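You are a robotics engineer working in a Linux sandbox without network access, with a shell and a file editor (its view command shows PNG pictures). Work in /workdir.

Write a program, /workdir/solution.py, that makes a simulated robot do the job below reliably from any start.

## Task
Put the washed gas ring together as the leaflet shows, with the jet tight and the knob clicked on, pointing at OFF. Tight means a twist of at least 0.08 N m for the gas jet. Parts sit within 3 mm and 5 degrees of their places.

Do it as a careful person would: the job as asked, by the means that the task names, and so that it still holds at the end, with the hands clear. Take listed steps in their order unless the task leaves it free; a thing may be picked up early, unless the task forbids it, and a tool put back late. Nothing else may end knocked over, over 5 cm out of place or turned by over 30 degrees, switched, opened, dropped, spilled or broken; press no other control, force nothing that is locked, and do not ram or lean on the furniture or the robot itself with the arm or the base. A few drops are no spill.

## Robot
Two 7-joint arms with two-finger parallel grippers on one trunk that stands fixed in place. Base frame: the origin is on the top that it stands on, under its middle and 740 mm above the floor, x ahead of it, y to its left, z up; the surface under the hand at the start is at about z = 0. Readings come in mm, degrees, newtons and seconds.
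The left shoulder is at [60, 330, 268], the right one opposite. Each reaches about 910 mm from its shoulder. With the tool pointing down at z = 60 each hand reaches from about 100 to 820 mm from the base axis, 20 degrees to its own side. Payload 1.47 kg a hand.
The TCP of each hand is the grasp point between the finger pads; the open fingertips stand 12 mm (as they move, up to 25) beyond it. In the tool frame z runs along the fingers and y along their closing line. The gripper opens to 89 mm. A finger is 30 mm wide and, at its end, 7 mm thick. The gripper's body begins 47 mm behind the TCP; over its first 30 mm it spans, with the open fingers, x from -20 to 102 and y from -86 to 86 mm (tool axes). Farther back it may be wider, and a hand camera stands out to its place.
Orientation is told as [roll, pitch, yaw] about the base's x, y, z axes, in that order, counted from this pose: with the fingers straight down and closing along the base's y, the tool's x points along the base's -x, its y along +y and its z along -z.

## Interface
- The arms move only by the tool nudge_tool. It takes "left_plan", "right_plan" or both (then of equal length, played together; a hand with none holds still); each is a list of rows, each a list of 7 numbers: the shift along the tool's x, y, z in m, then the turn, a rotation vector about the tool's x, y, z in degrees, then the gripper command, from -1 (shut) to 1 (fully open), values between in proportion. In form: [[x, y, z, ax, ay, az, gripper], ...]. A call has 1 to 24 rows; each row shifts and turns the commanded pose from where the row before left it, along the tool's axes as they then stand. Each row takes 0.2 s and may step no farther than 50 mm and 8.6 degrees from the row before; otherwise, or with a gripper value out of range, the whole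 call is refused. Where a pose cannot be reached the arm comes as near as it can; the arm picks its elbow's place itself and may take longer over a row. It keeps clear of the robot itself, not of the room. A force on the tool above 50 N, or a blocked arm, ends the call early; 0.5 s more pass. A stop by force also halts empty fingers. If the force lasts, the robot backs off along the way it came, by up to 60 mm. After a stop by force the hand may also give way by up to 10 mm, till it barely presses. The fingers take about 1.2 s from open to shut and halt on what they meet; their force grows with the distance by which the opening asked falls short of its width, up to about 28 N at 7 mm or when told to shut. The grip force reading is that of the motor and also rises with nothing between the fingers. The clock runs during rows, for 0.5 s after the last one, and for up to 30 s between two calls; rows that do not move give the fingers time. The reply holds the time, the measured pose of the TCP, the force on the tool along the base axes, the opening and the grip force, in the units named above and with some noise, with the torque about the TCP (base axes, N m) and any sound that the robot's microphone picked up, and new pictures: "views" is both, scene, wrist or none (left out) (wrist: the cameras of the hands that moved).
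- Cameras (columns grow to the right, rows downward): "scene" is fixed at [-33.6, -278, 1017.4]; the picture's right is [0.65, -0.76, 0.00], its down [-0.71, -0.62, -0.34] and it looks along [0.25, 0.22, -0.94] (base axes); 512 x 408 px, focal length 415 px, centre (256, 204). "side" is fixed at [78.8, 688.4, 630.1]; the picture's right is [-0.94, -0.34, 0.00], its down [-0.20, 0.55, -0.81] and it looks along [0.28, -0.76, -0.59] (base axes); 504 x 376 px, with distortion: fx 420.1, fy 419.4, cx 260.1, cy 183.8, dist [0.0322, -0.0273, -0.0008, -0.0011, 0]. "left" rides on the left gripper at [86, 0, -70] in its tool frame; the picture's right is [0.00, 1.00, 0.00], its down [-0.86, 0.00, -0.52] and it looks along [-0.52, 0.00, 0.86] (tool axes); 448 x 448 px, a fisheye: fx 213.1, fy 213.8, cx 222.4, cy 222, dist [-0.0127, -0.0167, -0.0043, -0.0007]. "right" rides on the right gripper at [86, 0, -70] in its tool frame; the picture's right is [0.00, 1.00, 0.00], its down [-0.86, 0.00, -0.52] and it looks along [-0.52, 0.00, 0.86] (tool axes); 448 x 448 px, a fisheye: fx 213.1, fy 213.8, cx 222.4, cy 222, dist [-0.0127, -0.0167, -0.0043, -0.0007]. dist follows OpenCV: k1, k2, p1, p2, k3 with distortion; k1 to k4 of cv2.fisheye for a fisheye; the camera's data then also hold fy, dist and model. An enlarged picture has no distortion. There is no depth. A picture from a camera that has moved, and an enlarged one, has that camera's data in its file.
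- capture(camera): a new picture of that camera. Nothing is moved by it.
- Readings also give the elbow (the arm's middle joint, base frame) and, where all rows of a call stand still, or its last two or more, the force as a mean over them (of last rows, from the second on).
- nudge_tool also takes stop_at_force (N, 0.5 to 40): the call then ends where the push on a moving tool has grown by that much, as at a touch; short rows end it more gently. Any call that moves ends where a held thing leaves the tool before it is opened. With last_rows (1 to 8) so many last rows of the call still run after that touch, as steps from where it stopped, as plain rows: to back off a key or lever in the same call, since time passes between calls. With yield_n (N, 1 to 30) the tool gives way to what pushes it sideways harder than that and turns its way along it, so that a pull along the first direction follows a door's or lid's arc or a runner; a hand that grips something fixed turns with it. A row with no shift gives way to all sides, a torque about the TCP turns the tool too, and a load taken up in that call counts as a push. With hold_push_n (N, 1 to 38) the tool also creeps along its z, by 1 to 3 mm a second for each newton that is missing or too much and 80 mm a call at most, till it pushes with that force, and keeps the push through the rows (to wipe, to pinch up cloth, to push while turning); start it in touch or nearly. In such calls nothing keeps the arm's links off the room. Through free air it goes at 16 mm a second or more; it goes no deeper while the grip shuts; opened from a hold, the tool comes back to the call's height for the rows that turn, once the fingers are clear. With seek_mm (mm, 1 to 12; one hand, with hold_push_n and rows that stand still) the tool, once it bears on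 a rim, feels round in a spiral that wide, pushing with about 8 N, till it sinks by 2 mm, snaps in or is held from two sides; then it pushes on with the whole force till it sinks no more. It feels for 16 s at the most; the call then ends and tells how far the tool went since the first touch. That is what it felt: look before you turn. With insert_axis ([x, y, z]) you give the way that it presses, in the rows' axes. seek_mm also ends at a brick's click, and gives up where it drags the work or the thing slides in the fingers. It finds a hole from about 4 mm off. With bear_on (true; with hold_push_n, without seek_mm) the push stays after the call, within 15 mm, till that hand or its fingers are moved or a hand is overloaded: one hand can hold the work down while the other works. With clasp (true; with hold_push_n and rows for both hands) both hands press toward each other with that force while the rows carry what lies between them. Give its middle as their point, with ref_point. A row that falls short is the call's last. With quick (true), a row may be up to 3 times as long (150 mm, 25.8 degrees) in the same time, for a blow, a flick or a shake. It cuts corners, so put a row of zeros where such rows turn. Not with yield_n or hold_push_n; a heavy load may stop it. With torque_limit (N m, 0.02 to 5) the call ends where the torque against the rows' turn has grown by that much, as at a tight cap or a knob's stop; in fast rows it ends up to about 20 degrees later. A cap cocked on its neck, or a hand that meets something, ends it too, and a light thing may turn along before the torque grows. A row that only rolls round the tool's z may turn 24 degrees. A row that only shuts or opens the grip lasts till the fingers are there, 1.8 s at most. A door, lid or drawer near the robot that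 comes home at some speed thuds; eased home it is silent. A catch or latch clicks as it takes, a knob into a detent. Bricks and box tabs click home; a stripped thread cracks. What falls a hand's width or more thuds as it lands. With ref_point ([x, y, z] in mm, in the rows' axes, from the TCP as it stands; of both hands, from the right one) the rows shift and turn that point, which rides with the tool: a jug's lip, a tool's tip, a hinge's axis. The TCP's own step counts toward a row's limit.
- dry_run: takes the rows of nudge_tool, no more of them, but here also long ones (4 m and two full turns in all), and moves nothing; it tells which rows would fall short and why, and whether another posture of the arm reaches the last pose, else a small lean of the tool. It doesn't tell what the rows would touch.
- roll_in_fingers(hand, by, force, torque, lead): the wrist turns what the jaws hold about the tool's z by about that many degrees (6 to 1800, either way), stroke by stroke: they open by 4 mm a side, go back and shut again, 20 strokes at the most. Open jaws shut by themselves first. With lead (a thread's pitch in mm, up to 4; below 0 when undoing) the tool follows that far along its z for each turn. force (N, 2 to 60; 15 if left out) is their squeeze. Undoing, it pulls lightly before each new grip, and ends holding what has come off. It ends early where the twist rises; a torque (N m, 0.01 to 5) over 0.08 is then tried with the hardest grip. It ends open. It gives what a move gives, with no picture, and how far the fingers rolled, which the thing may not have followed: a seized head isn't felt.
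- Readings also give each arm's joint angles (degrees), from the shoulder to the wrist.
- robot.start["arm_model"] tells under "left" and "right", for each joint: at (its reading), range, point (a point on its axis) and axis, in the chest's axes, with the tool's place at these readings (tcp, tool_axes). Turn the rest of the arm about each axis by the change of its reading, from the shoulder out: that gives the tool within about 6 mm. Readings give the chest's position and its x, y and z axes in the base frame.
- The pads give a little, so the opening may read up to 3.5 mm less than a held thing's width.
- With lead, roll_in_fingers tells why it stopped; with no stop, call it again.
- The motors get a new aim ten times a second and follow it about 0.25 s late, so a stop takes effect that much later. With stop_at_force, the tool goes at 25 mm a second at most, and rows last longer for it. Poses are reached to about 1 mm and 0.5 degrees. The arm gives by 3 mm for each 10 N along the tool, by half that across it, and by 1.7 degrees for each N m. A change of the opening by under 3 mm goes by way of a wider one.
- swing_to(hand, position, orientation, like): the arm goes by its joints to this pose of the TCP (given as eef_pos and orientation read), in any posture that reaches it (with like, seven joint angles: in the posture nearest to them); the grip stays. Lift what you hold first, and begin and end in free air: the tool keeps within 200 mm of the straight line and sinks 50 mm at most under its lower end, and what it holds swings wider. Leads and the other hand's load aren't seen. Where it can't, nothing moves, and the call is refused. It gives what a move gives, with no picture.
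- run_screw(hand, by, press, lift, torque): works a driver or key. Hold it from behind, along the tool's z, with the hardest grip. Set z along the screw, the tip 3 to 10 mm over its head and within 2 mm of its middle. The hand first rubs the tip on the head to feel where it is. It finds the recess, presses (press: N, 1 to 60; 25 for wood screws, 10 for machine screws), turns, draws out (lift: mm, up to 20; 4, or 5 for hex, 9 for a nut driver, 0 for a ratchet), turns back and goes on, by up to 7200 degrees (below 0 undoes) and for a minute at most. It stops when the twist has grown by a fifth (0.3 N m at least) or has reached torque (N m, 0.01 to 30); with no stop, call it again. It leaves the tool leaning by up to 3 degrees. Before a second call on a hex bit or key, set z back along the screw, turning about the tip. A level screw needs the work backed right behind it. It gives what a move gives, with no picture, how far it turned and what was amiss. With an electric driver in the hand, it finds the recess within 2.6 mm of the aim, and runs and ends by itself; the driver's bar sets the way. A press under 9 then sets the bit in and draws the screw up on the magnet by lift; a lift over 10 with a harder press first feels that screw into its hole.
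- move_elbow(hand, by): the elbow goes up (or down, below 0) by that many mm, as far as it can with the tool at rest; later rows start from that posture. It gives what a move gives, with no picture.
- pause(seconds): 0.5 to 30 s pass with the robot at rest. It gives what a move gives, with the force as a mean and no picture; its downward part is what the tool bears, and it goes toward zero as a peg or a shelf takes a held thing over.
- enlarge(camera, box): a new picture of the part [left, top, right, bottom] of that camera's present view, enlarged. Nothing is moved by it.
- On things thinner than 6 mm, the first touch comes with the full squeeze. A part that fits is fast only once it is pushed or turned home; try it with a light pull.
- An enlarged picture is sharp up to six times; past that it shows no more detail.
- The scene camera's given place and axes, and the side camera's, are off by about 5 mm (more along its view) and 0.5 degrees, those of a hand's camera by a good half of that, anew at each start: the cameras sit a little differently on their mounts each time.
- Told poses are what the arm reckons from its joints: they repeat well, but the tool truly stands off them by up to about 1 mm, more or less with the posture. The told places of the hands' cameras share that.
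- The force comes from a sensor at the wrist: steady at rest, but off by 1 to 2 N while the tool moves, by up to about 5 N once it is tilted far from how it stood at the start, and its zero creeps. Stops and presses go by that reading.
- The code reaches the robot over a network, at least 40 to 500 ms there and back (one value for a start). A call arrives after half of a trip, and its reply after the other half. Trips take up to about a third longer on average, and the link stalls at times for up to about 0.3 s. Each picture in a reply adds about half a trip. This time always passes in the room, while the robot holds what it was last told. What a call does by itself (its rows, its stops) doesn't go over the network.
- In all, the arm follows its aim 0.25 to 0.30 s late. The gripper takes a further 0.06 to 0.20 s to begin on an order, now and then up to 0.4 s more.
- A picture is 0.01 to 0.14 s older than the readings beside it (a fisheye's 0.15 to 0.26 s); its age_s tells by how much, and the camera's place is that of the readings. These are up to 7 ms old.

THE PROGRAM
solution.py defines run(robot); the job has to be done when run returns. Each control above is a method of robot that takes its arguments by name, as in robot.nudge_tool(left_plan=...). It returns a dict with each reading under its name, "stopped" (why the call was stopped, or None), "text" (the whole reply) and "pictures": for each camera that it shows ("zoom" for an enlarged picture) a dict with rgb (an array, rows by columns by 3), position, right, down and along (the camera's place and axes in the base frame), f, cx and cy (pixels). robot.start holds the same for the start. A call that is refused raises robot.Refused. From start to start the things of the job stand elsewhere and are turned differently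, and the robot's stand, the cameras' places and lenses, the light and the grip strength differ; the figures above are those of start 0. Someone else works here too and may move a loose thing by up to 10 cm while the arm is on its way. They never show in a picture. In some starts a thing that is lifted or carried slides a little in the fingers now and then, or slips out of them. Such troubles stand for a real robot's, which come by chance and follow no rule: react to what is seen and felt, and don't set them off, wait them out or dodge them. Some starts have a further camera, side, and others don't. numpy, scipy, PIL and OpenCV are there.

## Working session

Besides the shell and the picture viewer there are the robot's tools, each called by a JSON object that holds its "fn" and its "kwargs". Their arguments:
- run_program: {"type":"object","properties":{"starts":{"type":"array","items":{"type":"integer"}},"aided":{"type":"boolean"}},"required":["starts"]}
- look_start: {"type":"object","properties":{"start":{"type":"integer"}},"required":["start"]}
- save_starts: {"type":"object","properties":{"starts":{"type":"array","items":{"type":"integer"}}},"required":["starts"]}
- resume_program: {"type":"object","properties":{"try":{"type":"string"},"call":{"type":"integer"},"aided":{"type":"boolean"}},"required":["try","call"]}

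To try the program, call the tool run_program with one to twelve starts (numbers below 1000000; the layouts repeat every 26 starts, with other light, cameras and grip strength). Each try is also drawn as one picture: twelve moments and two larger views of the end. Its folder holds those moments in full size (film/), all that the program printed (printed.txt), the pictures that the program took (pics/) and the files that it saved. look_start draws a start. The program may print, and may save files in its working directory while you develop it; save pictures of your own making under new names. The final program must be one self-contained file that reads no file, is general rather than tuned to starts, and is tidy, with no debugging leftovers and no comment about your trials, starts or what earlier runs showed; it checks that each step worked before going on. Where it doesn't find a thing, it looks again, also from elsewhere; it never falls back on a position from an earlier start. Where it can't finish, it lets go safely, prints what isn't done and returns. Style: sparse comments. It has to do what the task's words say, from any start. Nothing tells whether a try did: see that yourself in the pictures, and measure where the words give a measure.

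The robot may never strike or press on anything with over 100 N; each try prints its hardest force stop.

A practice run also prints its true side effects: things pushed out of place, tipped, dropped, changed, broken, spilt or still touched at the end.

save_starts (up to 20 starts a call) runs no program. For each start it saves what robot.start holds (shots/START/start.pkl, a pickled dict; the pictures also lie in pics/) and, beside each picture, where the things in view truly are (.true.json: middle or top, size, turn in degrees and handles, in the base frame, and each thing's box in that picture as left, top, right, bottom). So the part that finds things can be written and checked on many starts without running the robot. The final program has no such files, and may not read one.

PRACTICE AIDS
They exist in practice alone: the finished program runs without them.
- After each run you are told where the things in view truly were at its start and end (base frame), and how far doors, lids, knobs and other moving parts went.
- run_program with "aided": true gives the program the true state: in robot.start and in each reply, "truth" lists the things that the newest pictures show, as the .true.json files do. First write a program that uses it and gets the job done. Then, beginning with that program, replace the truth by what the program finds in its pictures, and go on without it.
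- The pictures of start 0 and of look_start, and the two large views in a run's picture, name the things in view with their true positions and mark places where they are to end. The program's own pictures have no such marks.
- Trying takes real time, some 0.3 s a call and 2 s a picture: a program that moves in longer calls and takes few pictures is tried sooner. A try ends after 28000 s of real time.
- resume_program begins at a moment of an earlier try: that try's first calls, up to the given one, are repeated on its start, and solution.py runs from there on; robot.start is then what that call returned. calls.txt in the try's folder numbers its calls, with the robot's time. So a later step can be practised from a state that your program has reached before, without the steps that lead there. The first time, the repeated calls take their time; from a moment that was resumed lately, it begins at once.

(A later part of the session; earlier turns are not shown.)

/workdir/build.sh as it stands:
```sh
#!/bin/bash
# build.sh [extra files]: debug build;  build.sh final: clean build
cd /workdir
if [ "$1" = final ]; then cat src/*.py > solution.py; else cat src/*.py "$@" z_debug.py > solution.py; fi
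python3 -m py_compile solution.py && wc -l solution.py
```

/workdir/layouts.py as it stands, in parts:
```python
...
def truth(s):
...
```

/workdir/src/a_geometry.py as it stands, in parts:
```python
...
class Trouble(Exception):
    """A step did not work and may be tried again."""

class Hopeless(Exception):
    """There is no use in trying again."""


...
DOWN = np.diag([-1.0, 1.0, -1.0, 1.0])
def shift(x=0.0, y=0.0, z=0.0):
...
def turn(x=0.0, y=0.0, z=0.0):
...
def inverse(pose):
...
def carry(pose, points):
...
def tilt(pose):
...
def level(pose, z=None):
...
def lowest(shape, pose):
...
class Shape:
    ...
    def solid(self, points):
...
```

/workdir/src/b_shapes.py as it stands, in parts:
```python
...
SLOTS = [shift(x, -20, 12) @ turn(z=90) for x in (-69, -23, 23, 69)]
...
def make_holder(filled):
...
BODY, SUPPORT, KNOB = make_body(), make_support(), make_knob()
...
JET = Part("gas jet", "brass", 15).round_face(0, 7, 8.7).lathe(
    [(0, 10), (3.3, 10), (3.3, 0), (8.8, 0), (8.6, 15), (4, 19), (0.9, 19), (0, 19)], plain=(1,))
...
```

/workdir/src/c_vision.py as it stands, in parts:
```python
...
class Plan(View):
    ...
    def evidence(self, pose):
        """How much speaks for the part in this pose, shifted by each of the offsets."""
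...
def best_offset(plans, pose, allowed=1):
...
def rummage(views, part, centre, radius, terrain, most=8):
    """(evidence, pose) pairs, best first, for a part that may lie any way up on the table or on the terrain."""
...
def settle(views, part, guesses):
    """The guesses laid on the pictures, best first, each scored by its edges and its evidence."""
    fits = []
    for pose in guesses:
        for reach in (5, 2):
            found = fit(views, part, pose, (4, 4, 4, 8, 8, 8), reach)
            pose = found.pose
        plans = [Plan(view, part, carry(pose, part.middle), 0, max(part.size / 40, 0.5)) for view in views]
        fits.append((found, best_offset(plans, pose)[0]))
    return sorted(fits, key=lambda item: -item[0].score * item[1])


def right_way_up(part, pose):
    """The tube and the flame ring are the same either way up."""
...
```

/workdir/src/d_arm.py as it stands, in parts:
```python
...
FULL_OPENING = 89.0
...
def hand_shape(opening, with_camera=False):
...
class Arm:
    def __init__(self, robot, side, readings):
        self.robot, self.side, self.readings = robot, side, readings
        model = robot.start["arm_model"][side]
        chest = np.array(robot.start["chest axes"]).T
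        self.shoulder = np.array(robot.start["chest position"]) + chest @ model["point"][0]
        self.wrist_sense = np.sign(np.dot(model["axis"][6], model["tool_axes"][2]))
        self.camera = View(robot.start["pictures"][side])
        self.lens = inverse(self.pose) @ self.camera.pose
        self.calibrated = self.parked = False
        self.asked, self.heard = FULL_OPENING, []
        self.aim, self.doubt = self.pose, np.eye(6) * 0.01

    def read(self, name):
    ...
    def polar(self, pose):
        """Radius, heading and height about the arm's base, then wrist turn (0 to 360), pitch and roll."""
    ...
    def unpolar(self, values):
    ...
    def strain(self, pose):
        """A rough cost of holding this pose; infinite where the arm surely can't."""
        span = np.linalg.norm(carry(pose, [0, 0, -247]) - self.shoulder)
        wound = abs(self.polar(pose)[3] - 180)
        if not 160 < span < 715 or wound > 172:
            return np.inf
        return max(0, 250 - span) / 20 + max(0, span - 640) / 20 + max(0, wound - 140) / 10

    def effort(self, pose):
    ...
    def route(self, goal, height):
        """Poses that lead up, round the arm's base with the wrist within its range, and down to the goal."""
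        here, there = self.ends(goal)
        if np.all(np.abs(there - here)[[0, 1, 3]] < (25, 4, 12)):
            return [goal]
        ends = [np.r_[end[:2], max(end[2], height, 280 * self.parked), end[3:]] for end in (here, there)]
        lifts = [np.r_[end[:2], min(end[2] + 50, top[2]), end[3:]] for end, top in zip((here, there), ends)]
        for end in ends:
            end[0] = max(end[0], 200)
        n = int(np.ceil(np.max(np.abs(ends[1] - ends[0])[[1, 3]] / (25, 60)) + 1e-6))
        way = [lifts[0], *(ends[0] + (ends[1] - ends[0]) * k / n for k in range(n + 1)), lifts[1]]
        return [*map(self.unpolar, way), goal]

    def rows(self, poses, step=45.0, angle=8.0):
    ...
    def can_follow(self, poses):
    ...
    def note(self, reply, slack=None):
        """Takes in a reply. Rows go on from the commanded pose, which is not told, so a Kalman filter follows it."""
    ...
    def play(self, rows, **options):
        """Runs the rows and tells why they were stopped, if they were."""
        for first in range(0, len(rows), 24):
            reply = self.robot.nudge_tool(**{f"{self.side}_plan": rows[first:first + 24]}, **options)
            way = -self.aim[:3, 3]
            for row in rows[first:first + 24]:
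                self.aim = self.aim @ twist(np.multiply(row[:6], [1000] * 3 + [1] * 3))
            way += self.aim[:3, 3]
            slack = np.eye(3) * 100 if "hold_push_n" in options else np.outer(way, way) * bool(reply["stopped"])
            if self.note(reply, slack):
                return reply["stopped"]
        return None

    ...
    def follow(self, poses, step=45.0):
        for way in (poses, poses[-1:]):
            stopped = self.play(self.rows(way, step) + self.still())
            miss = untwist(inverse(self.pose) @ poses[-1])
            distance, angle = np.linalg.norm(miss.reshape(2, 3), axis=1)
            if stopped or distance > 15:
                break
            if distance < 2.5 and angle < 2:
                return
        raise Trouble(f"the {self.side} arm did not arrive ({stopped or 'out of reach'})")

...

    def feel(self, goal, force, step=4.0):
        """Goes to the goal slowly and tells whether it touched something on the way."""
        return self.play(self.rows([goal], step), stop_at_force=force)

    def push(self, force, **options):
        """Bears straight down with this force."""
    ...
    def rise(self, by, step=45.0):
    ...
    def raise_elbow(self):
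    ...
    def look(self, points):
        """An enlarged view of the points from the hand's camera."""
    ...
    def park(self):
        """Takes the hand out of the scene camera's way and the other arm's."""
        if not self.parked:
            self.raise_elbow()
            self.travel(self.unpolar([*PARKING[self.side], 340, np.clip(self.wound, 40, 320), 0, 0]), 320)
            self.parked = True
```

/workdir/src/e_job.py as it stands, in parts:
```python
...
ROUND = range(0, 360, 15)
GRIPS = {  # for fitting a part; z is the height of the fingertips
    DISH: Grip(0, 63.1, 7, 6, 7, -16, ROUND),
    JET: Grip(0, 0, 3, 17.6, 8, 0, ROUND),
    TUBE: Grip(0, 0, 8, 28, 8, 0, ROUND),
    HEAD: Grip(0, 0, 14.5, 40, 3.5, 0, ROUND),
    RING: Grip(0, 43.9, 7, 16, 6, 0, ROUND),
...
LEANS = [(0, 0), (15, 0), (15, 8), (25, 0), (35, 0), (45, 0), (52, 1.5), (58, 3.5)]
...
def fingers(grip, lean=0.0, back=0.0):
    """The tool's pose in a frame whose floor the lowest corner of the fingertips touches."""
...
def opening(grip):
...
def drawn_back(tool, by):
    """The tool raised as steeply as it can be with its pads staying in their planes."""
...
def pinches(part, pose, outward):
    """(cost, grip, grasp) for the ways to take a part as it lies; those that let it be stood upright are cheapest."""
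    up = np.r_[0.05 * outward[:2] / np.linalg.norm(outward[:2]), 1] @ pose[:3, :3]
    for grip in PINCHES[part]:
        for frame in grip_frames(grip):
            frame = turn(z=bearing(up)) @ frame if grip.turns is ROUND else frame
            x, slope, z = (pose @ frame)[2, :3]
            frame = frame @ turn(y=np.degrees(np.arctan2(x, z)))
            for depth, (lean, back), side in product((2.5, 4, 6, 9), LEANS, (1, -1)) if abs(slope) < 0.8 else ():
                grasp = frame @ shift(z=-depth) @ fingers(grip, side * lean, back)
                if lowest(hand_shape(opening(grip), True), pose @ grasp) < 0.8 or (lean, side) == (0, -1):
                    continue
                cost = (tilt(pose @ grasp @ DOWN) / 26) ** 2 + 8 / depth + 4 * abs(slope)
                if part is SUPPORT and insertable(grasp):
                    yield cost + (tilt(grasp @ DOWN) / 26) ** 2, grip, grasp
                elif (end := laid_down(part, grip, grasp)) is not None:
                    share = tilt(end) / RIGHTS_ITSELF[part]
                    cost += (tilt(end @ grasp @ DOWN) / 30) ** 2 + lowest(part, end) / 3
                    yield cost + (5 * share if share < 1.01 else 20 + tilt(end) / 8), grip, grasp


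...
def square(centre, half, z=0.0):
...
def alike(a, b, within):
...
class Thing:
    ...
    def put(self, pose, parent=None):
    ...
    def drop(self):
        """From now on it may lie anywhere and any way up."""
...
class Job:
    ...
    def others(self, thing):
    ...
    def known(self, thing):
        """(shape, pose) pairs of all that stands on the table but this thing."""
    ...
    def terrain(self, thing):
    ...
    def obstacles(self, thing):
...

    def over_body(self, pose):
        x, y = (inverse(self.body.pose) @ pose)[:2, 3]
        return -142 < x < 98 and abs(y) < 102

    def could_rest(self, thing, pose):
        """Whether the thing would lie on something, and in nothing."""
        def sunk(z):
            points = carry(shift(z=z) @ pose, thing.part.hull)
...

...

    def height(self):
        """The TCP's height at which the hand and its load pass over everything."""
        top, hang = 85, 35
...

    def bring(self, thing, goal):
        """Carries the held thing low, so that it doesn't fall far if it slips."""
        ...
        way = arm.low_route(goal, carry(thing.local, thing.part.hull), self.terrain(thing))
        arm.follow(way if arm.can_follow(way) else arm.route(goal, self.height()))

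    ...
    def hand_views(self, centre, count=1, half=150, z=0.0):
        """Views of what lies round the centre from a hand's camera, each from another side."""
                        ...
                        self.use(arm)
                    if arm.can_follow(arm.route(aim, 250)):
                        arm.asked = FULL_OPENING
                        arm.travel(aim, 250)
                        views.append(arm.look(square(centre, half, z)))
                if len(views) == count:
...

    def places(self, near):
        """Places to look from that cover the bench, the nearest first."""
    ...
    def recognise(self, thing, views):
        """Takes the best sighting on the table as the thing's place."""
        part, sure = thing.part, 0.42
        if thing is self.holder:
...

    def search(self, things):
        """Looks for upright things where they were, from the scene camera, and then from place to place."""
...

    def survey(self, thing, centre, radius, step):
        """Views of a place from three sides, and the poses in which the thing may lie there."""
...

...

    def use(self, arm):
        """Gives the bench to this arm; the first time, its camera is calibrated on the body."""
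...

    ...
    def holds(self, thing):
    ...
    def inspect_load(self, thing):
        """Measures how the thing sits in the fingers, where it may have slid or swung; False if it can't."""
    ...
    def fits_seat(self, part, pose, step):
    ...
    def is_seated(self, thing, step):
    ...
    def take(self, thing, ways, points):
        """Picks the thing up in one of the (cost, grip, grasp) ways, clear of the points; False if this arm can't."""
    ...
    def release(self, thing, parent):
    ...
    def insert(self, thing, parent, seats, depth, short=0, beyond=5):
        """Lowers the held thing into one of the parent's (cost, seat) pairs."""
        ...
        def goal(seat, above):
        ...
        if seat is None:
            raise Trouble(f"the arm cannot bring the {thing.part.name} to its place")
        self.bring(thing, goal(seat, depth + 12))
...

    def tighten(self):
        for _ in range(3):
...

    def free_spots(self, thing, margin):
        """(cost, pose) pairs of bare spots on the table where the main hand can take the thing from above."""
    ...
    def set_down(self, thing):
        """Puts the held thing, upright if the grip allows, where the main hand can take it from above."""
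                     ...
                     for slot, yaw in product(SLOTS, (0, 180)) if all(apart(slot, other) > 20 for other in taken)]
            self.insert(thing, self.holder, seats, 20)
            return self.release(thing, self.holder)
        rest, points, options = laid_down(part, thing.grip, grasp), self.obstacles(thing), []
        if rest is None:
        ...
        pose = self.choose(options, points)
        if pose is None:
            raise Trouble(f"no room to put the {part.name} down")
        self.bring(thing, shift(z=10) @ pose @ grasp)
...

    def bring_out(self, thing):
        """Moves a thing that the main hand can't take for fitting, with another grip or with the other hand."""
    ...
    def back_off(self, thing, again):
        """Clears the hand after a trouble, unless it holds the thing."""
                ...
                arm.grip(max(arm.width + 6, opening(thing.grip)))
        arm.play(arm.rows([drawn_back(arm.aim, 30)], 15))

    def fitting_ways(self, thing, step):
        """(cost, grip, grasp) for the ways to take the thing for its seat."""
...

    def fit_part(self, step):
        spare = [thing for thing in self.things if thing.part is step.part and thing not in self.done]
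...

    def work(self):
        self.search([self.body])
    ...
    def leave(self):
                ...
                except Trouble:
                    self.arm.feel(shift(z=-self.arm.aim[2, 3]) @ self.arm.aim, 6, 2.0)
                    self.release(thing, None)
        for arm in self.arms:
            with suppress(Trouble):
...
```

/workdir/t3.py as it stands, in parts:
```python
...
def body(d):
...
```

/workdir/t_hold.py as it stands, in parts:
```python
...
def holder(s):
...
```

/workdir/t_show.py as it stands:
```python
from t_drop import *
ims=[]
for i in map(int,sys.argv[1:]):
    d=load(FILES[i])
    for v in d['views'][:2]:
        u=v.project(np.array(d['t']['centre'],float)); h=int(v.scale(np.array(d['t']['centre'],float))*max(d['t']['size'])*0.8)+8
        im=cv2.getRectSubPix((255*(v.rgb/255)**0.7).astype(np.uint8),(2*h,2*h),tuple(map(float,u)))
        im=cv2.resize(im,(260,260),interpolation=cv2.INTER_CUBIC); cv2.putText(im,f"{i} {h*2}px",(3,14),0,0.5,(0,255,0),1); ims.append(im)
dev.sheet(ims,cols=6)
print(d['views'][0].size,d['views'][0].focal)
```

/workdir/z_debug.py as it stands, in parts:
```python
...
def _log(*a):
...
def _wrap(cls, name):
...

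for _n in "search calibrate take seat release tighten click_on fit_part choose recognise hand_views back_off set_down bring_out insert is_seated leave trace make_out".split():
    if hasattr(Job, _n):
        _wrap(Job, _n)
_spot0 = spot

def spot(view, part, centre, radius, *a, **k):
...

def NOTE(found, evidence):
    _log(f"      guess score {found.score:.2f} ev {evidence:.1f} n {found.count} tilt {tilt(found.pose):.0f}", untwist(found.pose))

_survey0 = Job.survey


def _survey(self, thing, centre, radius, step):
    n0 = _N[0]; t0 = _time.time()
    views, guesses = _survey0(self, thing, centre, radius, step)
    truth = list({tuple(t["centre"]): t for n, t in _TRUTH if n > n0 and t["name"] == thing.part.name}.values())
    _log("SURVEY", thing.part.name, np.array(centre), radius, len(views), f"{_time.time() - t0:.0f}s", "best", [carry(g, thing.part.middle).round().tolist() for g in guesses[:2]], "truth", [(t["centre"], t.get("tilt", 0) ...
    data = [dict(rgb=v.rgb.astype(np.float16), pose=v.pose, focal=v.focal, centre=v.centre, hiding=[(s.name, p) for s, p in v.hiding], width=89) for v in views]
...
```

```bash
cd /workdir; cat /tmp/bash_jobs.1000/157df11c7912/rc 2>/dev/null; wc -l /tmp/rum.txt; sort -k2,2 /tmp/rum.txt
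```

```text
0
77 /tmp/rum.txt
 6 ame cap z72 t19 d46 rank -1 ev 5.8 4.2 | s0.26 e6.4 t144 err80 15s
16 ame cap z8 t180 d205 rank 0 ev 16.4 16.4 | s0.78 e21.4 t1 err7 15s
23 ame cap z66 t0 d142 rank 0 ev 14.0 14.0 | s0.68 e17.8 t9 err5 19s
49 ame cap z8 t180 d183 rank 0 ev 14.8 14.8 | s0.67 e18.1 t179 err1 17s
60 ame cap z71 t27 d83 rank 0 ev 8.8 8.8 | s0.82 e11.0 t27 err2 17s
71 ame cap z68 t20 d28 rank 0 ev 7.4 7.4 | s0.47 e7.8 t11 err9 17s
11 as knob z13 t0 d139 rank 0 ev 13.9 13.9 | s0.74 e16.3 t1 err2 69s
20 as knob z21 t41 d59 rank 0 ev 14.3 14.3 | s0.67 e18.5 t40 err1 75s
28 as knob z77 t29 d44 rank 0 ev 15.0 15.0 | s0.74 e18.0 t29 err0 87s
34 as knob z13 t0 d83 rank 0 ev 16.4 16.4 | s0.68 e19.1 t1 err1 90s
44 as knob z13 t130 d70 rank 0 ev 14.2 14.2 | s0.70 e19.2 t131 err1 71s
54 as knob z71 t0 d31 rank 0 ev 16.4 16.4 | s0.75 e21.0 t1 err1 71s
76 as knob z13 t0 d99 rank 0 ev 16.9 16.9 | s0.68 e20.6 t1 err1 90s
 2 er head z76 t23 d88 rank 0 ev 12.2 12.2 | s0.57 e12.1 t23 err1 14s
13 er head z12 t0 d161 rank 0 ev 15.9 15.9 | s0.62 e18.6 t0 err2 15s
47 er head z12 t0 d126 rank 0 ev 26.8 26.8 | s0.69 e26.7 t0 err1 15s
56 er head z12 t0 d164 rank 0 ev 23.2 23.2 | s0.67 e22.8 t0 err2 15s
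67 er head z12 t0 d159 rank 0 ev 17.0 17.0 | s0.62 e17.4 t0 err1 14s
 4 g cover z7 t0 d109 rank 0 ev 19.4 19.4 | s0.68 e19.6 t1 err1 12s
22 g cover z10 t5 d141 rank 0 ev 20.4 20.4 | s0.66 e20.3 t5 err1 14s
30 g cover z38 t44 d140 rank 0 ev 10.4 10.4 | s0.46 e9.9 t41 err3 13s
39 g cover z7 t0 d149 rank 0 ev 13.0 13.0 | s0.73 e13.3 t1 err1 12s
48 g cover z83 t2 d68 rank 0 ev 10.5 10.5 | s0.64 e11.0 t2 err1 12s
58 g cover z82 t3 d35 rank 0 ev 7.5 7.5 | s0.59 e8.4 t2 err1 10s
69 g cover z68 t5 d23 rank 0 ev 15.1 15.1 | s0.59 e13.1 t6 err1 12s
 0 gas jet z68 t0 d132 rank 0 ev 12.5 12.5 | s0.79 e13.9 t0 err2 13s
12 gas jet z9 t90 d128 rank 1 ev 4.5 4.2 | s0.71 e4.3 t91 err1 15s
36 gas jet z9 t87 d113 rank 0 ev 6.9 6.9 | s0.78 e6.8 t88 err1 15s
45 gas jet z72 t0 d30 rank 0 ev 11.5 11.5 | s0.79 e12.4 t1 err1 14s
55 gas jet z72 t0 d40 rank 0 ev 11.7 11.7 | s0.79 e12.4 t0 err1 14s
65 gas jet z9 t87 d133 rank -1 ev 4.8 4.2 | s0.23 e0.9 t75 err174 14s
35 ll dish z83 t12 d9 rank 0 ev 19.3 19.3 | s0.69 e22.9 t12 err1 10s
64 ll dish z10 t0 d148 rank 0 ev 15.7 15.7 | s0.72 e19.9 t1 err2 9s
 3 me ring z6 t0 d167 rank 0 ev 17.7 17.7 | s0.71 e17.1 t0 err2 9s
14 me ring z6 t0 d117 rank 0 ev 18.1 18.1 | s0.75 e16.7 t0 err1 9s
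21 me ring z38 t41 d142 rank 0 ev 13.1 13.1 | s0.75 e13.7 t41 err1 12s
29 me ring z39 t43 d139 rank 0 ev 13.5 13.5 | s0.68 e13.7 t43 err1 11s
38 me ring z34 t35 d149 rank 0 ev 15.3 15.3 | s0.73 e16.0 t36 err1 10s
57 me ring z6 t0 d129 rank 0 ev 18.5 18.5 | s0.77 e18.0 t1 err1 10s
68 me ring z74 t11 d83 rank 0 ev 16.0 16.0 | s0.70 e17.7 t11 err0 10s
 1 ng tube z73 t0 d105 rank 0 ev 4.1 4.1 | s0.50 e1.8 t18 err5 14s
37 ng tube z73 t0 d128 rank 0 ev 7.7 7.7 | s0.75 e4.7 t179 err1 16s
46 ng tube z15 t0 d141 rank 0 ev 11.2 11.2 | s0.64 e7.5 t1 err1 16s
66 ng tube z14 t90 d207 rank 0 ev 7.1 7.1 | s0.41 e7.6 t116 err15 16s
 5 r crown z8 t0 d126 rank 0 ev 20.9 20.9 | s0.67 e22.0 t1 err2 17s
15 r crown z71 t14 d125 rank 0 ev 19.2 19.2 | s0.71 e22.7 t14 err1 17s
59 r crown z8 t180 d185 rank 0 ev 21.7 21.7 | s0.72 e23.9 t179 err2 18s
70 r crown z75 t24 d119 rank 0 ev 14.7 14.7 | s0.68 e17.5 t23 err1 18s
 7 support z32 t147 d186 rank 0 ev 5.1 5.1 | s0.72 e3.8 t143 err3 53s
 8 support z46 t2 d80 rank 0 ev 4.9 4.9 | s0.84 e5.7 t2 err1 53s
 9 support z16 t90 d110 rank 0 ev 7.3 7.3 | s0.73 e8.0 t89 err3 57s
10 support z15 t99 d45 rank 0 ev 6.0 6.0 | s0.68 e6.6 t100 err2 58s
17 support z54 t23 d14 rank -1 ev 6.5 6.0 | s0.30 e5.6 t97 err154 50s
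18 support z12 t77 d47 rank 0 ev 7.7 7.7 | s0.73 e8.0 t76 err1 52s
19 support z47 t2 d175 rank -1 ev 6.8 5.6 | s0.44 e5.4 t82 err136 57s
24 support z29 t90 d62 rank 0 ev 4.5 4.5 | s0.69 e3.3 t88 err1 63s
25 support z46 t2 d83 rank 1 ev 3.9 3.7 | s0.57 e3.8 t22 err12 63s
26 support z46 t2 d32 rank -1 ev 4.5 3.7 | s0.22 e3.6 t90 err165 50s
27 support z5 t90 d56 rank 0 ev 8.6 8.6 | s0.78 e9.2 t89 err1 63s
31 support z5 t90 d68 rank 0 ev 9.2 9.2 | s0.78 e9.7 t87 err1 77s
32 support z5 t90 d32 rank -1 ev 6.9 5.1 | s0.71 e6.9 t89 err32 75s
33 support z11 t90 d27 rank 0 ev 8.9 8.9 | s0.70 e8.8 t88 err1 72s
40 support z5 t90 d82 rank 0 ev 5.9 5.9 | s0.75 e5.5 t89 err1 57s
41 support z56 t17 d74 rank 1 ev 4.8 4.2 | s0.43 e4.0 t77 err13 58s
42 support z12 t76 d41 rank -1 ev 4.7 3.5 | s0.56 e4.0 t102 err133 56s
43 support z17 t90 d46 rank 0 ev 7.4 7.4 | s0.83 e8.1 t89 err1 57s
50 support z8 t74 d103 rank 0 ev 4.3 4.3 | s0.67 e3.7 t71 err2 56s
51 support z5 t90 d85 rank 0 ev 9.8 9.8 | s0.81 e9.9 t91 err1 56s
52 support z71 t55 d118 rank -1 ev 3.6 2.8 | s0.33 e2.2 t123 err160 56s
53 support z18 t90 d129 rank 1 ev 6.5 5.6 | s0.70 e6.1 t91 err2 55s
61 support z66 t53 d88 rank -1 ev 3.4 2.6 | s0.32 e2.0 t123 err140 55s
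62 support z8 t78 d82 rank 0 ev 8.5 8.5 | s0.81 e8.9 t77 err2 56s
63 support z56 t8 d61 rank 1 ev 6.3 5.1 | s0.60 e5.8 t82 err6 67s
72 support z77 t90 d61 rank 1 ev 4.5 4.2 | s0.59 e3.6 t89 err2 55s
73 support z20 t35 d61 rank -1 ev 3.7 2.8 | s0.63 e2.4 t90 err119 70s
74 support z5 t90 d44 rank 0 ev 9.5 9.5 | s0.82 e10.1 t91 err1 71s
75 support z5 t90 d138 rank 0 ev 5.5 5.5 | s0.70 e6.1 t88 err0 71s
```

```bash
cd /workdir && python3 t_show.py 52 61 73 42 19 26 65 6 17
```

```text
[448 448] [282.6 282.6]
```

View /workdir/m.png

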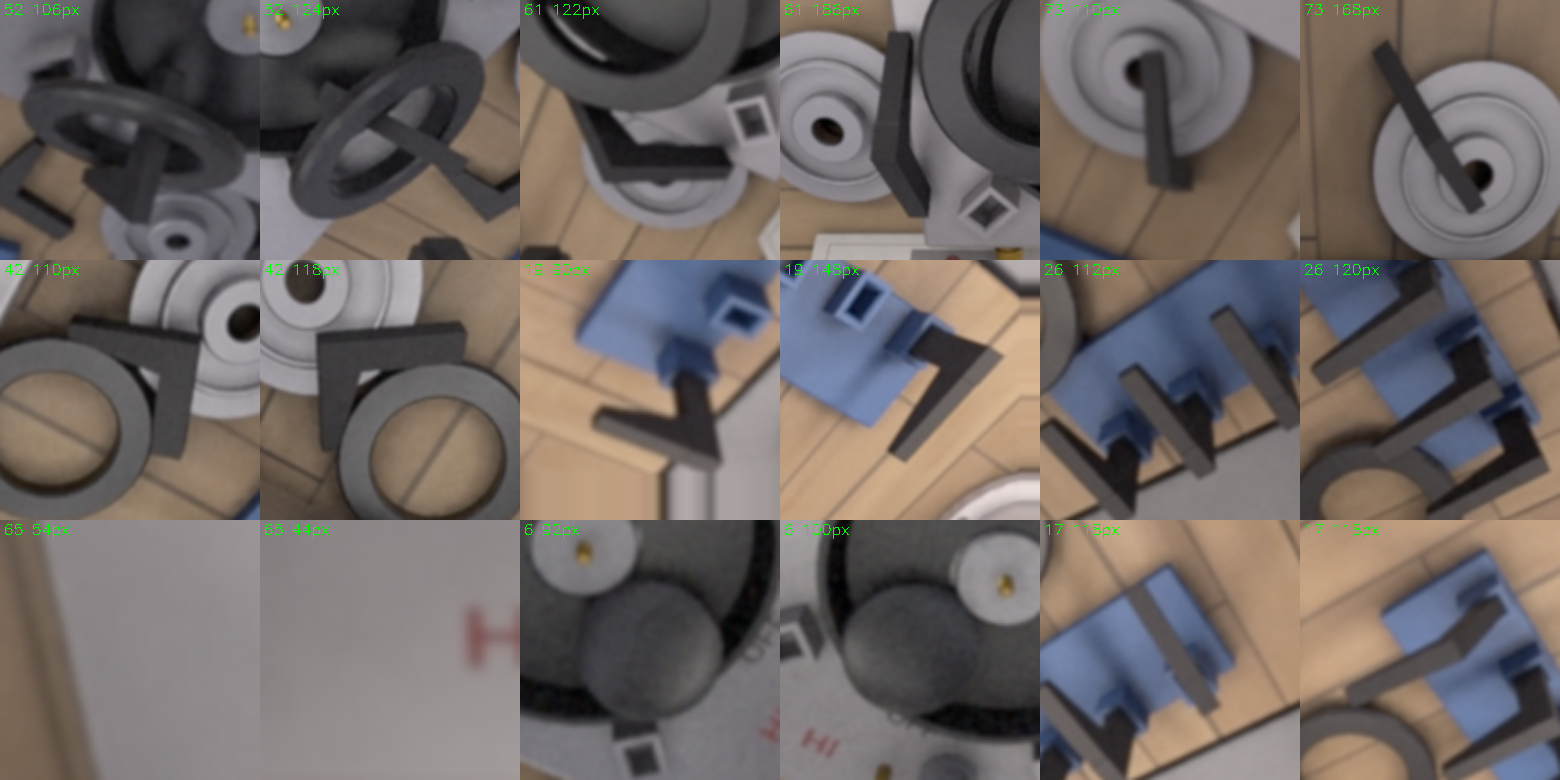

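```bash
cd /workdir && python3 - <<'E'
def sub(s,a,b,n=1):
    assert s.count(a)>=1,a
    return s.replace(a,b,n)
p='src/a_geometry.py'; s=open(p).read()
s=sub(s,'''class Hopeless(''','''class OutOfReach(Trouble):
    """An arm fell short without touching anything."""


class Hopeless(''')
open(p,'w').write(s)

p='src/c_vision.py'; s=open(p).read()
s=sub(s,'''    """The guesses laid on the pictures, best first, each scored by its edges and its evidence."""
    fits = []''','''    """The poses, best first, in which the part can be laid well on the pictures, starting from the guesses."""
    rated = []''')
s=sub(s,'''        fits.append((found, best_offset(plans, pose)[0]))
    return sorted(fits, key=lambda item: -item[0].score * item[1])''','''        rating = found.score * best_offset(plans, pose)[0]
        if found.score > 0.45 and rating > 2.2:
            rated.append((rating, shift(z=max(-lowest(part, pose), 0)) @ right_way_up(part, pose)))
    return [pose for _, pose in sorted(rated, key=lambda item: -item[0])]''')
open(p,'w').write(s)

p='src/d_arm.py'; s=open(p).read()
s=sub(s,'''        self.calibrated = self.parked = False
''','''        self.posture = [float(angle) for angle in self.read("joint angles")]
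        self.calibrated = self.parked = False
''')
s=sub(s,'''        return max(0, 250 - span) / 20 + max(0, span - 640) / 20 + max(0, wound - 140) / 10
''','''        sideways = (turn(z=-self.polar(pose)[1]) @ pose)[1, 2]
        return max(0, 250 - span) / 20 + max(0, span - 640) / 20 + max(0, wound - 140) / 10 + 6 * sideways ** 2
''')
s=sub(s,'''            if self.note(reply, slack):
                return reply["stopped"]''','''            if self.note(reply, slack) or "out of reach" in reply["text"]:
                return reply["stopped"]''')
s=sub(s,s[s.index("            if stopped or distance > 15:"):s.index("    def feel(")],'''            if stopped:
                raise Trouble(f"the {self.side} arm was stopped ({stopped})")
            if distance < 2.5 and angle < 2:
                return
            if distance > 15:
                break
        raise OutOfReach(f"the {self.side} arm cannot reach its aim")

    def swing(self, goal):
        """Goes by the joints, and into the arm's usual posture."""
        roll_pitch_yaw = Rotation.from_matrix((goal @ DOWN)[:3, :3]).as_euler("xyz", degrees=True)
        try:
            reply = self.robot.swing_to(hand=self.side, position=goal[:3, 3].tolist(),
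                                        orientation=roll_pitch_yaw.tolist(), like=self.posture)
        except self.robot.Refused:
            raise OutOfReach(f"the {self.side} arm cannot reach its aim") from None
        self.aim, self.doubt = goal, np.eye(6) * 0.01
        if self.note(reply, np.eye(3)):
            raise Trouble(f"the {self.side} arm was stopped ({reply['stopped']})")

    def travel(self, goal, height, way=None):
        """Goes this way or over the height; failing that, with the elbow raised, and failing that, by the joints."""
        way, self.parked = way or self.route(goal, height), False
        with suppress(OutOfReach):
            return self.follow(way)
        self.raise_elbow()
        if self.can_follow(way := self.route(goal, height)):
            with suppress(OutOfReach):
                return self.follow(way)
        self.rise(max(height + 60 - self.aim[2, 3], 0))
        self.swing(shift(z=max(height + 60 - goal[2, 3], 0)) @ goal)
        self.follow([goal])

''')
s=sub(s,'''np.clip(self.wound, 40, 320), 0, 0]), 320)''','''np.clip(self.wound, 40, 320), 0, 0]), 280)''')
open(p,'w').write(s)

p='src/e_job.py'; s=open(p).read()
s=sub(s,"product((2.5, 4, 6, 9), LEANS","product((2.5, 4, 5.5, 7, 9), LEANS")
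s=sub(s,"+ 8 / depth + 4 * abs(slope)","+ (6 / depth) ** 2 + 4 * abs(slope)")
s=sub(s,"        arm.follow(way if arm.can_follow(way) else arm.route(goal, self.height()))","        arm.travel(goal, self.height(), way if arm.can_follow(way) else None)")
s=sub(s,'''                    if arm.can_follow(arm.route(aim, 250)):
                        arm.asked = FULL_OPENING
                        arm.travel(aim, 250)
                        views.append(arm.look(square(centre, half, z)))''','''                    with suppress(OutOfReach):
                        if arm.can_follow(arm.route(aim, 250)):
                            arm.asked = FULL_OPENING
                            arm.travel(aim, 250)
                            views.append(arm.look(square(centre, half, z)))''')
s=sub(s,s[s.index("    def survey("):s.index("    def use(")],'''    def survey(self, thing, centre, radius):
        """Views of a place from three sides, and the (evidence, pose) pairs for the thing lying there."""
        views = self.hand_views(centre, 3, min(radius + thing.part.size, 150), centre[2])
        for view in views:
            view.hiding += self.known(thing)
        return views, rummage(views, thing.part, centre, radius, self.terrain(thing)) if len(views) > 1 else []

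    def make_out(self, thing, likely):
        """Takes a close look for a fallen thing near a pose, and notes its own pose if it is there."""
        views, found = self.survey(thing, carry(likely, thing.part.middle), 30)
        for pose in settle(views, thing.part, [pose for _, pose in found[:5]] + [likely]) if found else ():
            if self.could_rest(thing, pose):
                thing.fallen = tilt(pose) > 3 or pose[2, 3] > 2
                thing.put(pose if thing.fallen else level(pose, 0))
                return True
        return False

    def trace(self, thing):
        """Finds a fallen thing: where it was, round about, and then all over the bench."""
        last, tried = thing.pose, []

        def found_at(pose):
            middle = carry(pose, thing.part.middle)
            if any(np.linalg.norm(middle - old) < 25 for old in tried):
                return False
            tried.append(middle)
            return self.make_out(thing, pose)

        if self.could_rest(thing, last, 15) and found_at(last):
            return
        for place in [thing.middle[:2], *self.places(thing.middle)]:
            likely = [pose for evidence, pose in self.survey(thing, np.r_[place, 0], 200)[1][:4] if evidence > 2.8]
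            if any(map(found_at, [*likely[:2], last, *likely[2:]])):
                return
        raise Hopeless(f"cannot find the {thing.part.name}")

''')
s=sub(s,s[s.index("    def could_rest("):s.index("    def height(")],'''    def could_rest(self, thing, pose, gap=4):
        """Whether the thing would lie on something, or within the gap of it, and in nothing."""
        def sunk(z):
            points = carry(shift(z=z) @ pose, thing.part.hull)
            inside = [other.part.solid(carry(inverse(other.pose), points)) for other in self.others(thing)]
            return np.any([points[:, 2] < 0, *inside], 0).mean()

        return sunk(2.5) < 0.08 and any(sunk(-z) > 0 for z in range(0, gap + 1, 2))

''')
open(p,'w').write(s)
E
cat t_det.py | head -40; python3 lg.py 027_start1054 658 663 | grep -v guess | cut -c1-200 | head
```

```text
import dev,pickle,numpy as np,time,sys,re
G=dev.load('abcd'); globals().update({k:v for k,v in G.items() if not k.startswith('__')})
from layouts import truth
np.set_printoptions(suppress=True,precision=2,linewidth=200)
for s in map(int,sys.argv[1:]):
    pics=pickle.load(open(f'runs/010_start{s}/survey.pkl','rb'))
    T={t['name']:t for t in truth(s)}
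    views=[View(p) for p in pics]
    body=find(views[0],BODY,(400,0),500)[0][1]
    cs=[body[:2,3]+(x,y) for x in (-250,40) for y in (-265,0,265)]
    print('start',s,body[:2,3])
    for part in (DISH,JET,TUBE,HEAD,RING,COVER,CROWN,CAP,KNOB,HOLDER):
        t0=time.time(); c=[]
        for v,cc in zip(views[1:],cs):
            for sc,p in find(v,part,cc,230,most=2): c.append((sc,p,v))
        c.sort(key=lambda i:-i[0]); t1=time.time()-t0
        tr=[t for n,t in T.items() if part.name in n][0]['centre'][:2]
        o=[]
        for sc,p,v in c[:4]:
            f=fit([v],part,p,(3,3,.1,.1,.1,3),2)
            o.append(f"{sc:.2f}/{f.score:.2f} d{np.linalg.norm(p[:2,3]-tr):4.0f}")
        print(f'  {part.name:16s} {t1:.1f}s',' | '.join(o))
[658 1100.3] < hand_views = .
[658 1100.3] SURVEY flame cap [44.6 -227.21 7.39] 30 2 67s best [[47.0, -226.0, 7.0], [49.0, -226.0, 13.0]] truth [([47.0, -226.0, 8.0], 0)]
[658 1100.3] < make_out flame cap[47.29 -225.96 -1.27 -0.11 -0.34 0.02] = True
[658 1100.3] < trace flame cap[47.29 -225.96 -1.27 -0.11 -0.34 0.02] = None
[660 1110.1] nt l 24 [198.8 -315.7 302.5] [0.1 -0.1 150. ] F [0. -0.2 0. ] T [0.02 0. -0.01] w 88.8 E 401 | left hand out of reach, approached as far as the arm can: row 3 (row 3: the arm is stretched
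[661 1114.0] > back_off flame cap[47.29 -225.96 -1.27 -0.11 -0.34 0.02] False
[662 1115.1] < back_off flame cap[47.29 -225.96 -1.27 -0.11 -0.34 0.02] = None
[662 1115.1] > search .
[662 1115.1] < search = None
[662 1115.1] > trace flame cap[47.29 -225.96 -1.27 -0.11 -0.34 0.02]
```

```bash
cd /workdir && cat > t_spot.py <<'E'
import glob,re,collections,numpy as np,sys
from layouts import truth
T=collections.defaultdict(list); F=collections.defaultdict(list)
for f in sorted(glob.glob('runs/02[57]_*/log.txt')+glob.glob('runs/02[89]_*/log.txt')+glob.glob('runs/0[3-9]*/log.txt')):
    s=int(re.search(r'start(\d+)',f).group(1)); tr={t['name']:t['centre'] for t in truth(s%26)}
    kind='scene'
    for l in open(f):
        if '> fit_part' in l: break
        if '> hand_views' in l: kind='hand'
        m=re.search(r'spot (.*?) (\[.*\])',l)
        if m and 'body' not in m.group(1):
            c=[v for k,v in tr.items() if m.group(1) in k]
            for sc,p in eval(m.group(2)):
                if c and np.hypot(p[0]-c[0][0],p[1]-c[0][1])<25: T[m.group(1),kind].append(sc)
                else: F[m.group(1),kind].append((sc,s,int(p[0]),int(p[1])))
for k in sorted(set(T)|set(F)):
    print(k,'true',len(T[k]),np.sort(T[k])[:5],'med',np.median(T[k]) if T[k] else '', 'false',sorted(F[k])[::-1][:3])
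E
python3 t_spot.py | cut -c1-200
```

```text
('burner head', 'scene') true 26 [0.56 0.58 0.62 0.63 0.64] med 0.685 false [(0.39, 62, 110, -570), (0.39, 52, 316, -263), (0.39, 52, 316, -263)]
('draining holder', 'hand') true 2 [0.36 0.61] med 0.485 false [(0.62, 1042, 361, -397), (0.5, 57, 249, -344), (0.45, 1045, 249, -345)]
('draining holder', 'scene') true 13 [0.29 0.31 0.32 0.32 0.32] med 0.39 false [(0.71, 58, 342, -689), (0.71, 58, 342, -689), (0.66, 1047, 375, -381)]
('flame cap', 'scene') true 25 [0.66 0.68 0.75 0.76 0.77] med 0.83 false [(0.48, 64, -75, -1), (0.46, 64, -84, -18), (0.44, 66, 607, 135)]
('flame ring', 'scene') true 30 [0.57 0.59 0.62 0.64 0.67] med 0.75 false []
('gas jet', 'scene') true 53 [0.29 0.3  0.3  0.3  0.31] med 0.64 false [(0.41, 1045, 546, -85), (0.41, 1044, 646, -64), (0.4, 1042, 544, -134)]
('gas knob', 'scene') true 28 [0.53 0.54 0.56 0.57 0.59] med 0.675 false []
('inner crown', 'scene') true 25 [0.62 0.7  0.71 0.72 0.73] med 0.79 false []
('mixing tube', 'hand') true 1 [0.66] med 0.66 false []
('mixing tube', 'scene') true 30 [0.56 0.64 0.64 0.65 0.66] med 0.73 false [(0.47, 1044, 357, -142), (0.47, 1044, 356, -142), (0.46, 1044, 357, -142)]
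('ring cover', 'hand') true 3 [0.37 0.65 0.67] med 0.65 false [(0.43, 1054, 381, -208)]
('ring cover', 'scene') true 39 [0.32 0.35 0.37 0.41 0.5 ] med 0.66 false [(0.5, 73, 372, -218), (0.48, 73, 372, -217), (0.43, 57, 579, -330)]
('spill dish', 'scene') true 20 [0.32 0.54 0.54 0.55 0.56] med 0.61 false []
```

```bash
cd /workdir && python3 - <<'E'
def sub(s,a,b,n=1):
    assert s.count(a)>=1,a
    return s.replace(a,b,n)
p='src/d_arm.py'; s=open(p).read()
s=sub(s,"end[0] = max(end[0], 200)","end[0] = np.clip(end[0], 200, 620)")
open(p,'w').write(s)
p='src/e_job.py'; s=open(p).read()
s=sub(s,s[s.index("        part, sure = thing.part, 0.42"):s.index("    def search(")],'''        part, sure = thing.part, 0.42 if thing is self.body else 0.5
        if thing is self.holder:
            part, sure = make_holder([other.local for other in self.things if other.parent is thing]), 0.36
        fits = [found for view, centre, radius in views for found in spot(view, part, centre, radius)]
        for pose, score, *_ in sorted(fits, key=lambda found: -found.score):
            if score > sure and (thing is self.body or self.is_free(thing, pose)):
                thing.put(pose)
                return True
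        return False

''')
s=sub(s,s[s.index("    def over_body("):s.index("    def could_rest(")],'''    def is_free(self, thing, pose):
        """Whether the thing could stand there: ahead of the robot's post, off the gas ring and in no other thing."""
        x, y = (inverse(self.body.pose) @ pose)[:2, 3]
        return pose[0, 3] > -20 and not (-142 < x < 98 and abs(y) < 102) and self.could_rest(thing, pose)

''')
s=sub(s,'''            raise Trouble(f"the arm cannot bring the {thing.part.name} to its place")''','''            raise OutOfReach(f"the arm cannot bring the {thing.part.name} to its place")''')
s=sub(s,s[s.index("    def tighten("):s.index("    def free_spots(")],'''    def tighten(self, thing):
        """Screws down the jet that stands on the stud; a grip that is high or askew is first taken anew."""
        arm, grip = self.arm, GRIPS[JET]
        thing.put(self.body.pose @ shift(z=66), self.body)
        for _ in range(4):
            place = arm.polar(thing.pose @ shift(z=grip.z) @ fingers(grip))
            goal = arm.unpolar([*place[:3], arm.polar(arm.pose)[3], 0, 0])
            if not alike(arm.pose, goal, 3.5) or arm.width < 5:
                arm.grip(opening(grip))
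                arm.travel(goal, self.height())
            stopped = arm.note(self.robot.roll_in_fingers(hand=arm.side, by=1800, force=15, torque=0.15, lead=1.0))
            if stopped and "torque" in stopped:
                return
        raise Trouble("the gas jet does not tighten")

    def click_on(self):
        if not self.arm.heard:
            self.arm.push(25)

    def finish(self, thing, step):
        """Makes a thing fast that is in its seat, lets go of it and checks it."""
        if thing.part is JET:
            self.tighten(thing)
        if thing.part is KNOB:
            self.click_on()
        self.release(thing, self.body)
        if not self.is_seated(thing, step):
            raise Trouble(f"the {thing.part.name} does not sit right")

''')
s=sub(s,s[s.index("            self.insert(thing, self.holder, seats, 20)"):s.index("        rest, points, options = laid_down")],'''            with suppress(OutOfReach):
                self.insert(thing, self.holder, seats, 20)
                return self.release(thing, self.holder)
''')
s=sub(s,s[s.index('''        if pose is None:
            raise Trouble(f"no room'''):s.index("    def bring_out(")],'''        if pose is not None:
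            self.bring(thing, shift(z=10) @ pose @ grasp)
        self.lower(thing, self.inspect_load(thing))

    def lower(self, thing, seen=False):
        """Lets the held thing down onto what lies under it."""
        arm = self.arm
        hand = hand_shape(thing.grip.width + 7, True)
        above = min(lowest(thing.part, thing.pose) + 4, lowest(hand, arm.pose) - 1)
        arm.feel(shift(z=-above) @ arm.aim, 5, 1.0 if above < 20 else 2.0)
        self.release(thing, None)
        if seen and tilt(thing.pose) < 6 and thing.pose[2, 3] < 3:
            thing.put(level(thing.pose, 0))
        else:
            thing.drop()

''')
s=sub(s,'''        arm.play(arm.rows([drawn_back(arm.aim, 30)], 15))
''','''        arm.play(arm.rows([drawn_back(arm.aim, 30)], 15))
        arm.raise_elbow()
''')
s=sub(s,s[s.index("    def fit_part("):s.index("    def work(")],'''    def attempt(self, thing, step):
        """Fits the thing, or brings it one move nearer to that; tells whether it is fitted."""
        if self.holds(thing):
            self.set_down(thing)
        self.search([other for other in self.things if other.lost and not other.fallen])
        if thing.lost:
            self.trace(thing)
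        self.use(self.arms[0])
        if thing.part is JET and np.linalg.norm(thing.pose[:3, 3] - carry(self.body.pose, (0, 0, 66))) < 4:
            self.finish(thing, step)
        elif thing.part is not KNOB and self.fits_seat(thing.part, thing.pose, step):
            thing.put(thing.pose, self.body)
        elif self.take(thing, self.fitting_ways(thing, step), self.obstacles(thing)):
            self.arm.heard.clear()
            seats = [(0, step.seat @ turn(z=yaw)) for yaw in ((0,) if thing.part.spin else ROUND)]
            self.insert(thing, self.body, seats, *step[2:])
            self.finish(thing, step)
        else:
            self.bring_out(thing)
        return thing.parent is self.body

    def fit_part(self, step):
        spare = [thing for thing in self.things if thing.part is step.part and thing not in self.done]
        thing, troubles = max(spare, key=lambda thing: self.arms[0].polar(thing.pose)[0]), []
        if thing.parent is self.holder and len(spare) == len(SLOTS):
            self.holder.lost = True
        for _ in range(15):
            try:
                if self.attempt(thing, step):
                    return self.done.append(thing)
            except Trouble as trouble:
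                self.back_off(thing, str(trouble) in troubles)
                troubles.append(str(trouble))
        raise Hopeless(troubles[-1] if troubles else f"cannot stand the {step.part.name} upright")

''')
s=sub(s,'''                    self.arm.feel(shift(z=-self.arm.aim[2, 3]) @ self.arm.aim, 6, 2.0)
                    self.release(thing, None)
''','''                    self.lower(thing)
''')
open(p,'w').write(s)
p='z_debug.py'; s=open(p).read()
s=sub(s,"take seat release","take finish lower release")
s=sub(s,s[s.index("def NOTE("):s.index("_survey0 = Job.survey")],'''_settle0 = settle


def settle(views, part, guesses):
    r = _settle0(views, part, guesses)
    _log("      settle", [(round(tilt(p)), carry(p, part.middle).round().tolist()) for p in r[:3]])
    return r


''')
s=sub(s,"def _survey(self, thing, centre, radius, step):","def _survey(self, thing, centre, radius):")
s=sub(s,"_survey0(self, thing, centre, radius, step)","_survey0(self, thing, centre, radius)")
s=sub(s,"[carry(g, thing.part.middle).round().tolist() for g in guesses[:2]]","[(round(float(e), 1), carry(g, thing.part.middle).round().tolist()) for e, g in guesses[:2]]")
s=sub(s,'''[(t["centre"], t.get("tilt", 0)) for t in truth])''','''[(t["centre"], t.get("tilt", 0)) for t in truth if t["centre"][2] < 90 or t.get("tilt", 0) > 6 or len(truth) < 2])''')
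s=sub(s,"_spot0 = spot","_wrap(Arm, 'swing')\n_spot0 = spot")
open(p,'w').write(s)
E
grep -n "def use" -A 10 src/e_job.py; ./build.sh
```

```text
345:    def use(self, arm):
346-        """Gives the bench to this arm; the first time, its camera is calibrated on the body."""
347-        for other in self.arms:
348-            if other is not arm:
349-                other.park()
350-        self.arm = arm
351-        arm.raise_elbow()
352-        if not arm.calibrated and not self.body.lost:
353-            self.calibrate()
354-
355-    def calibrate(self):
1828 solution.py
```

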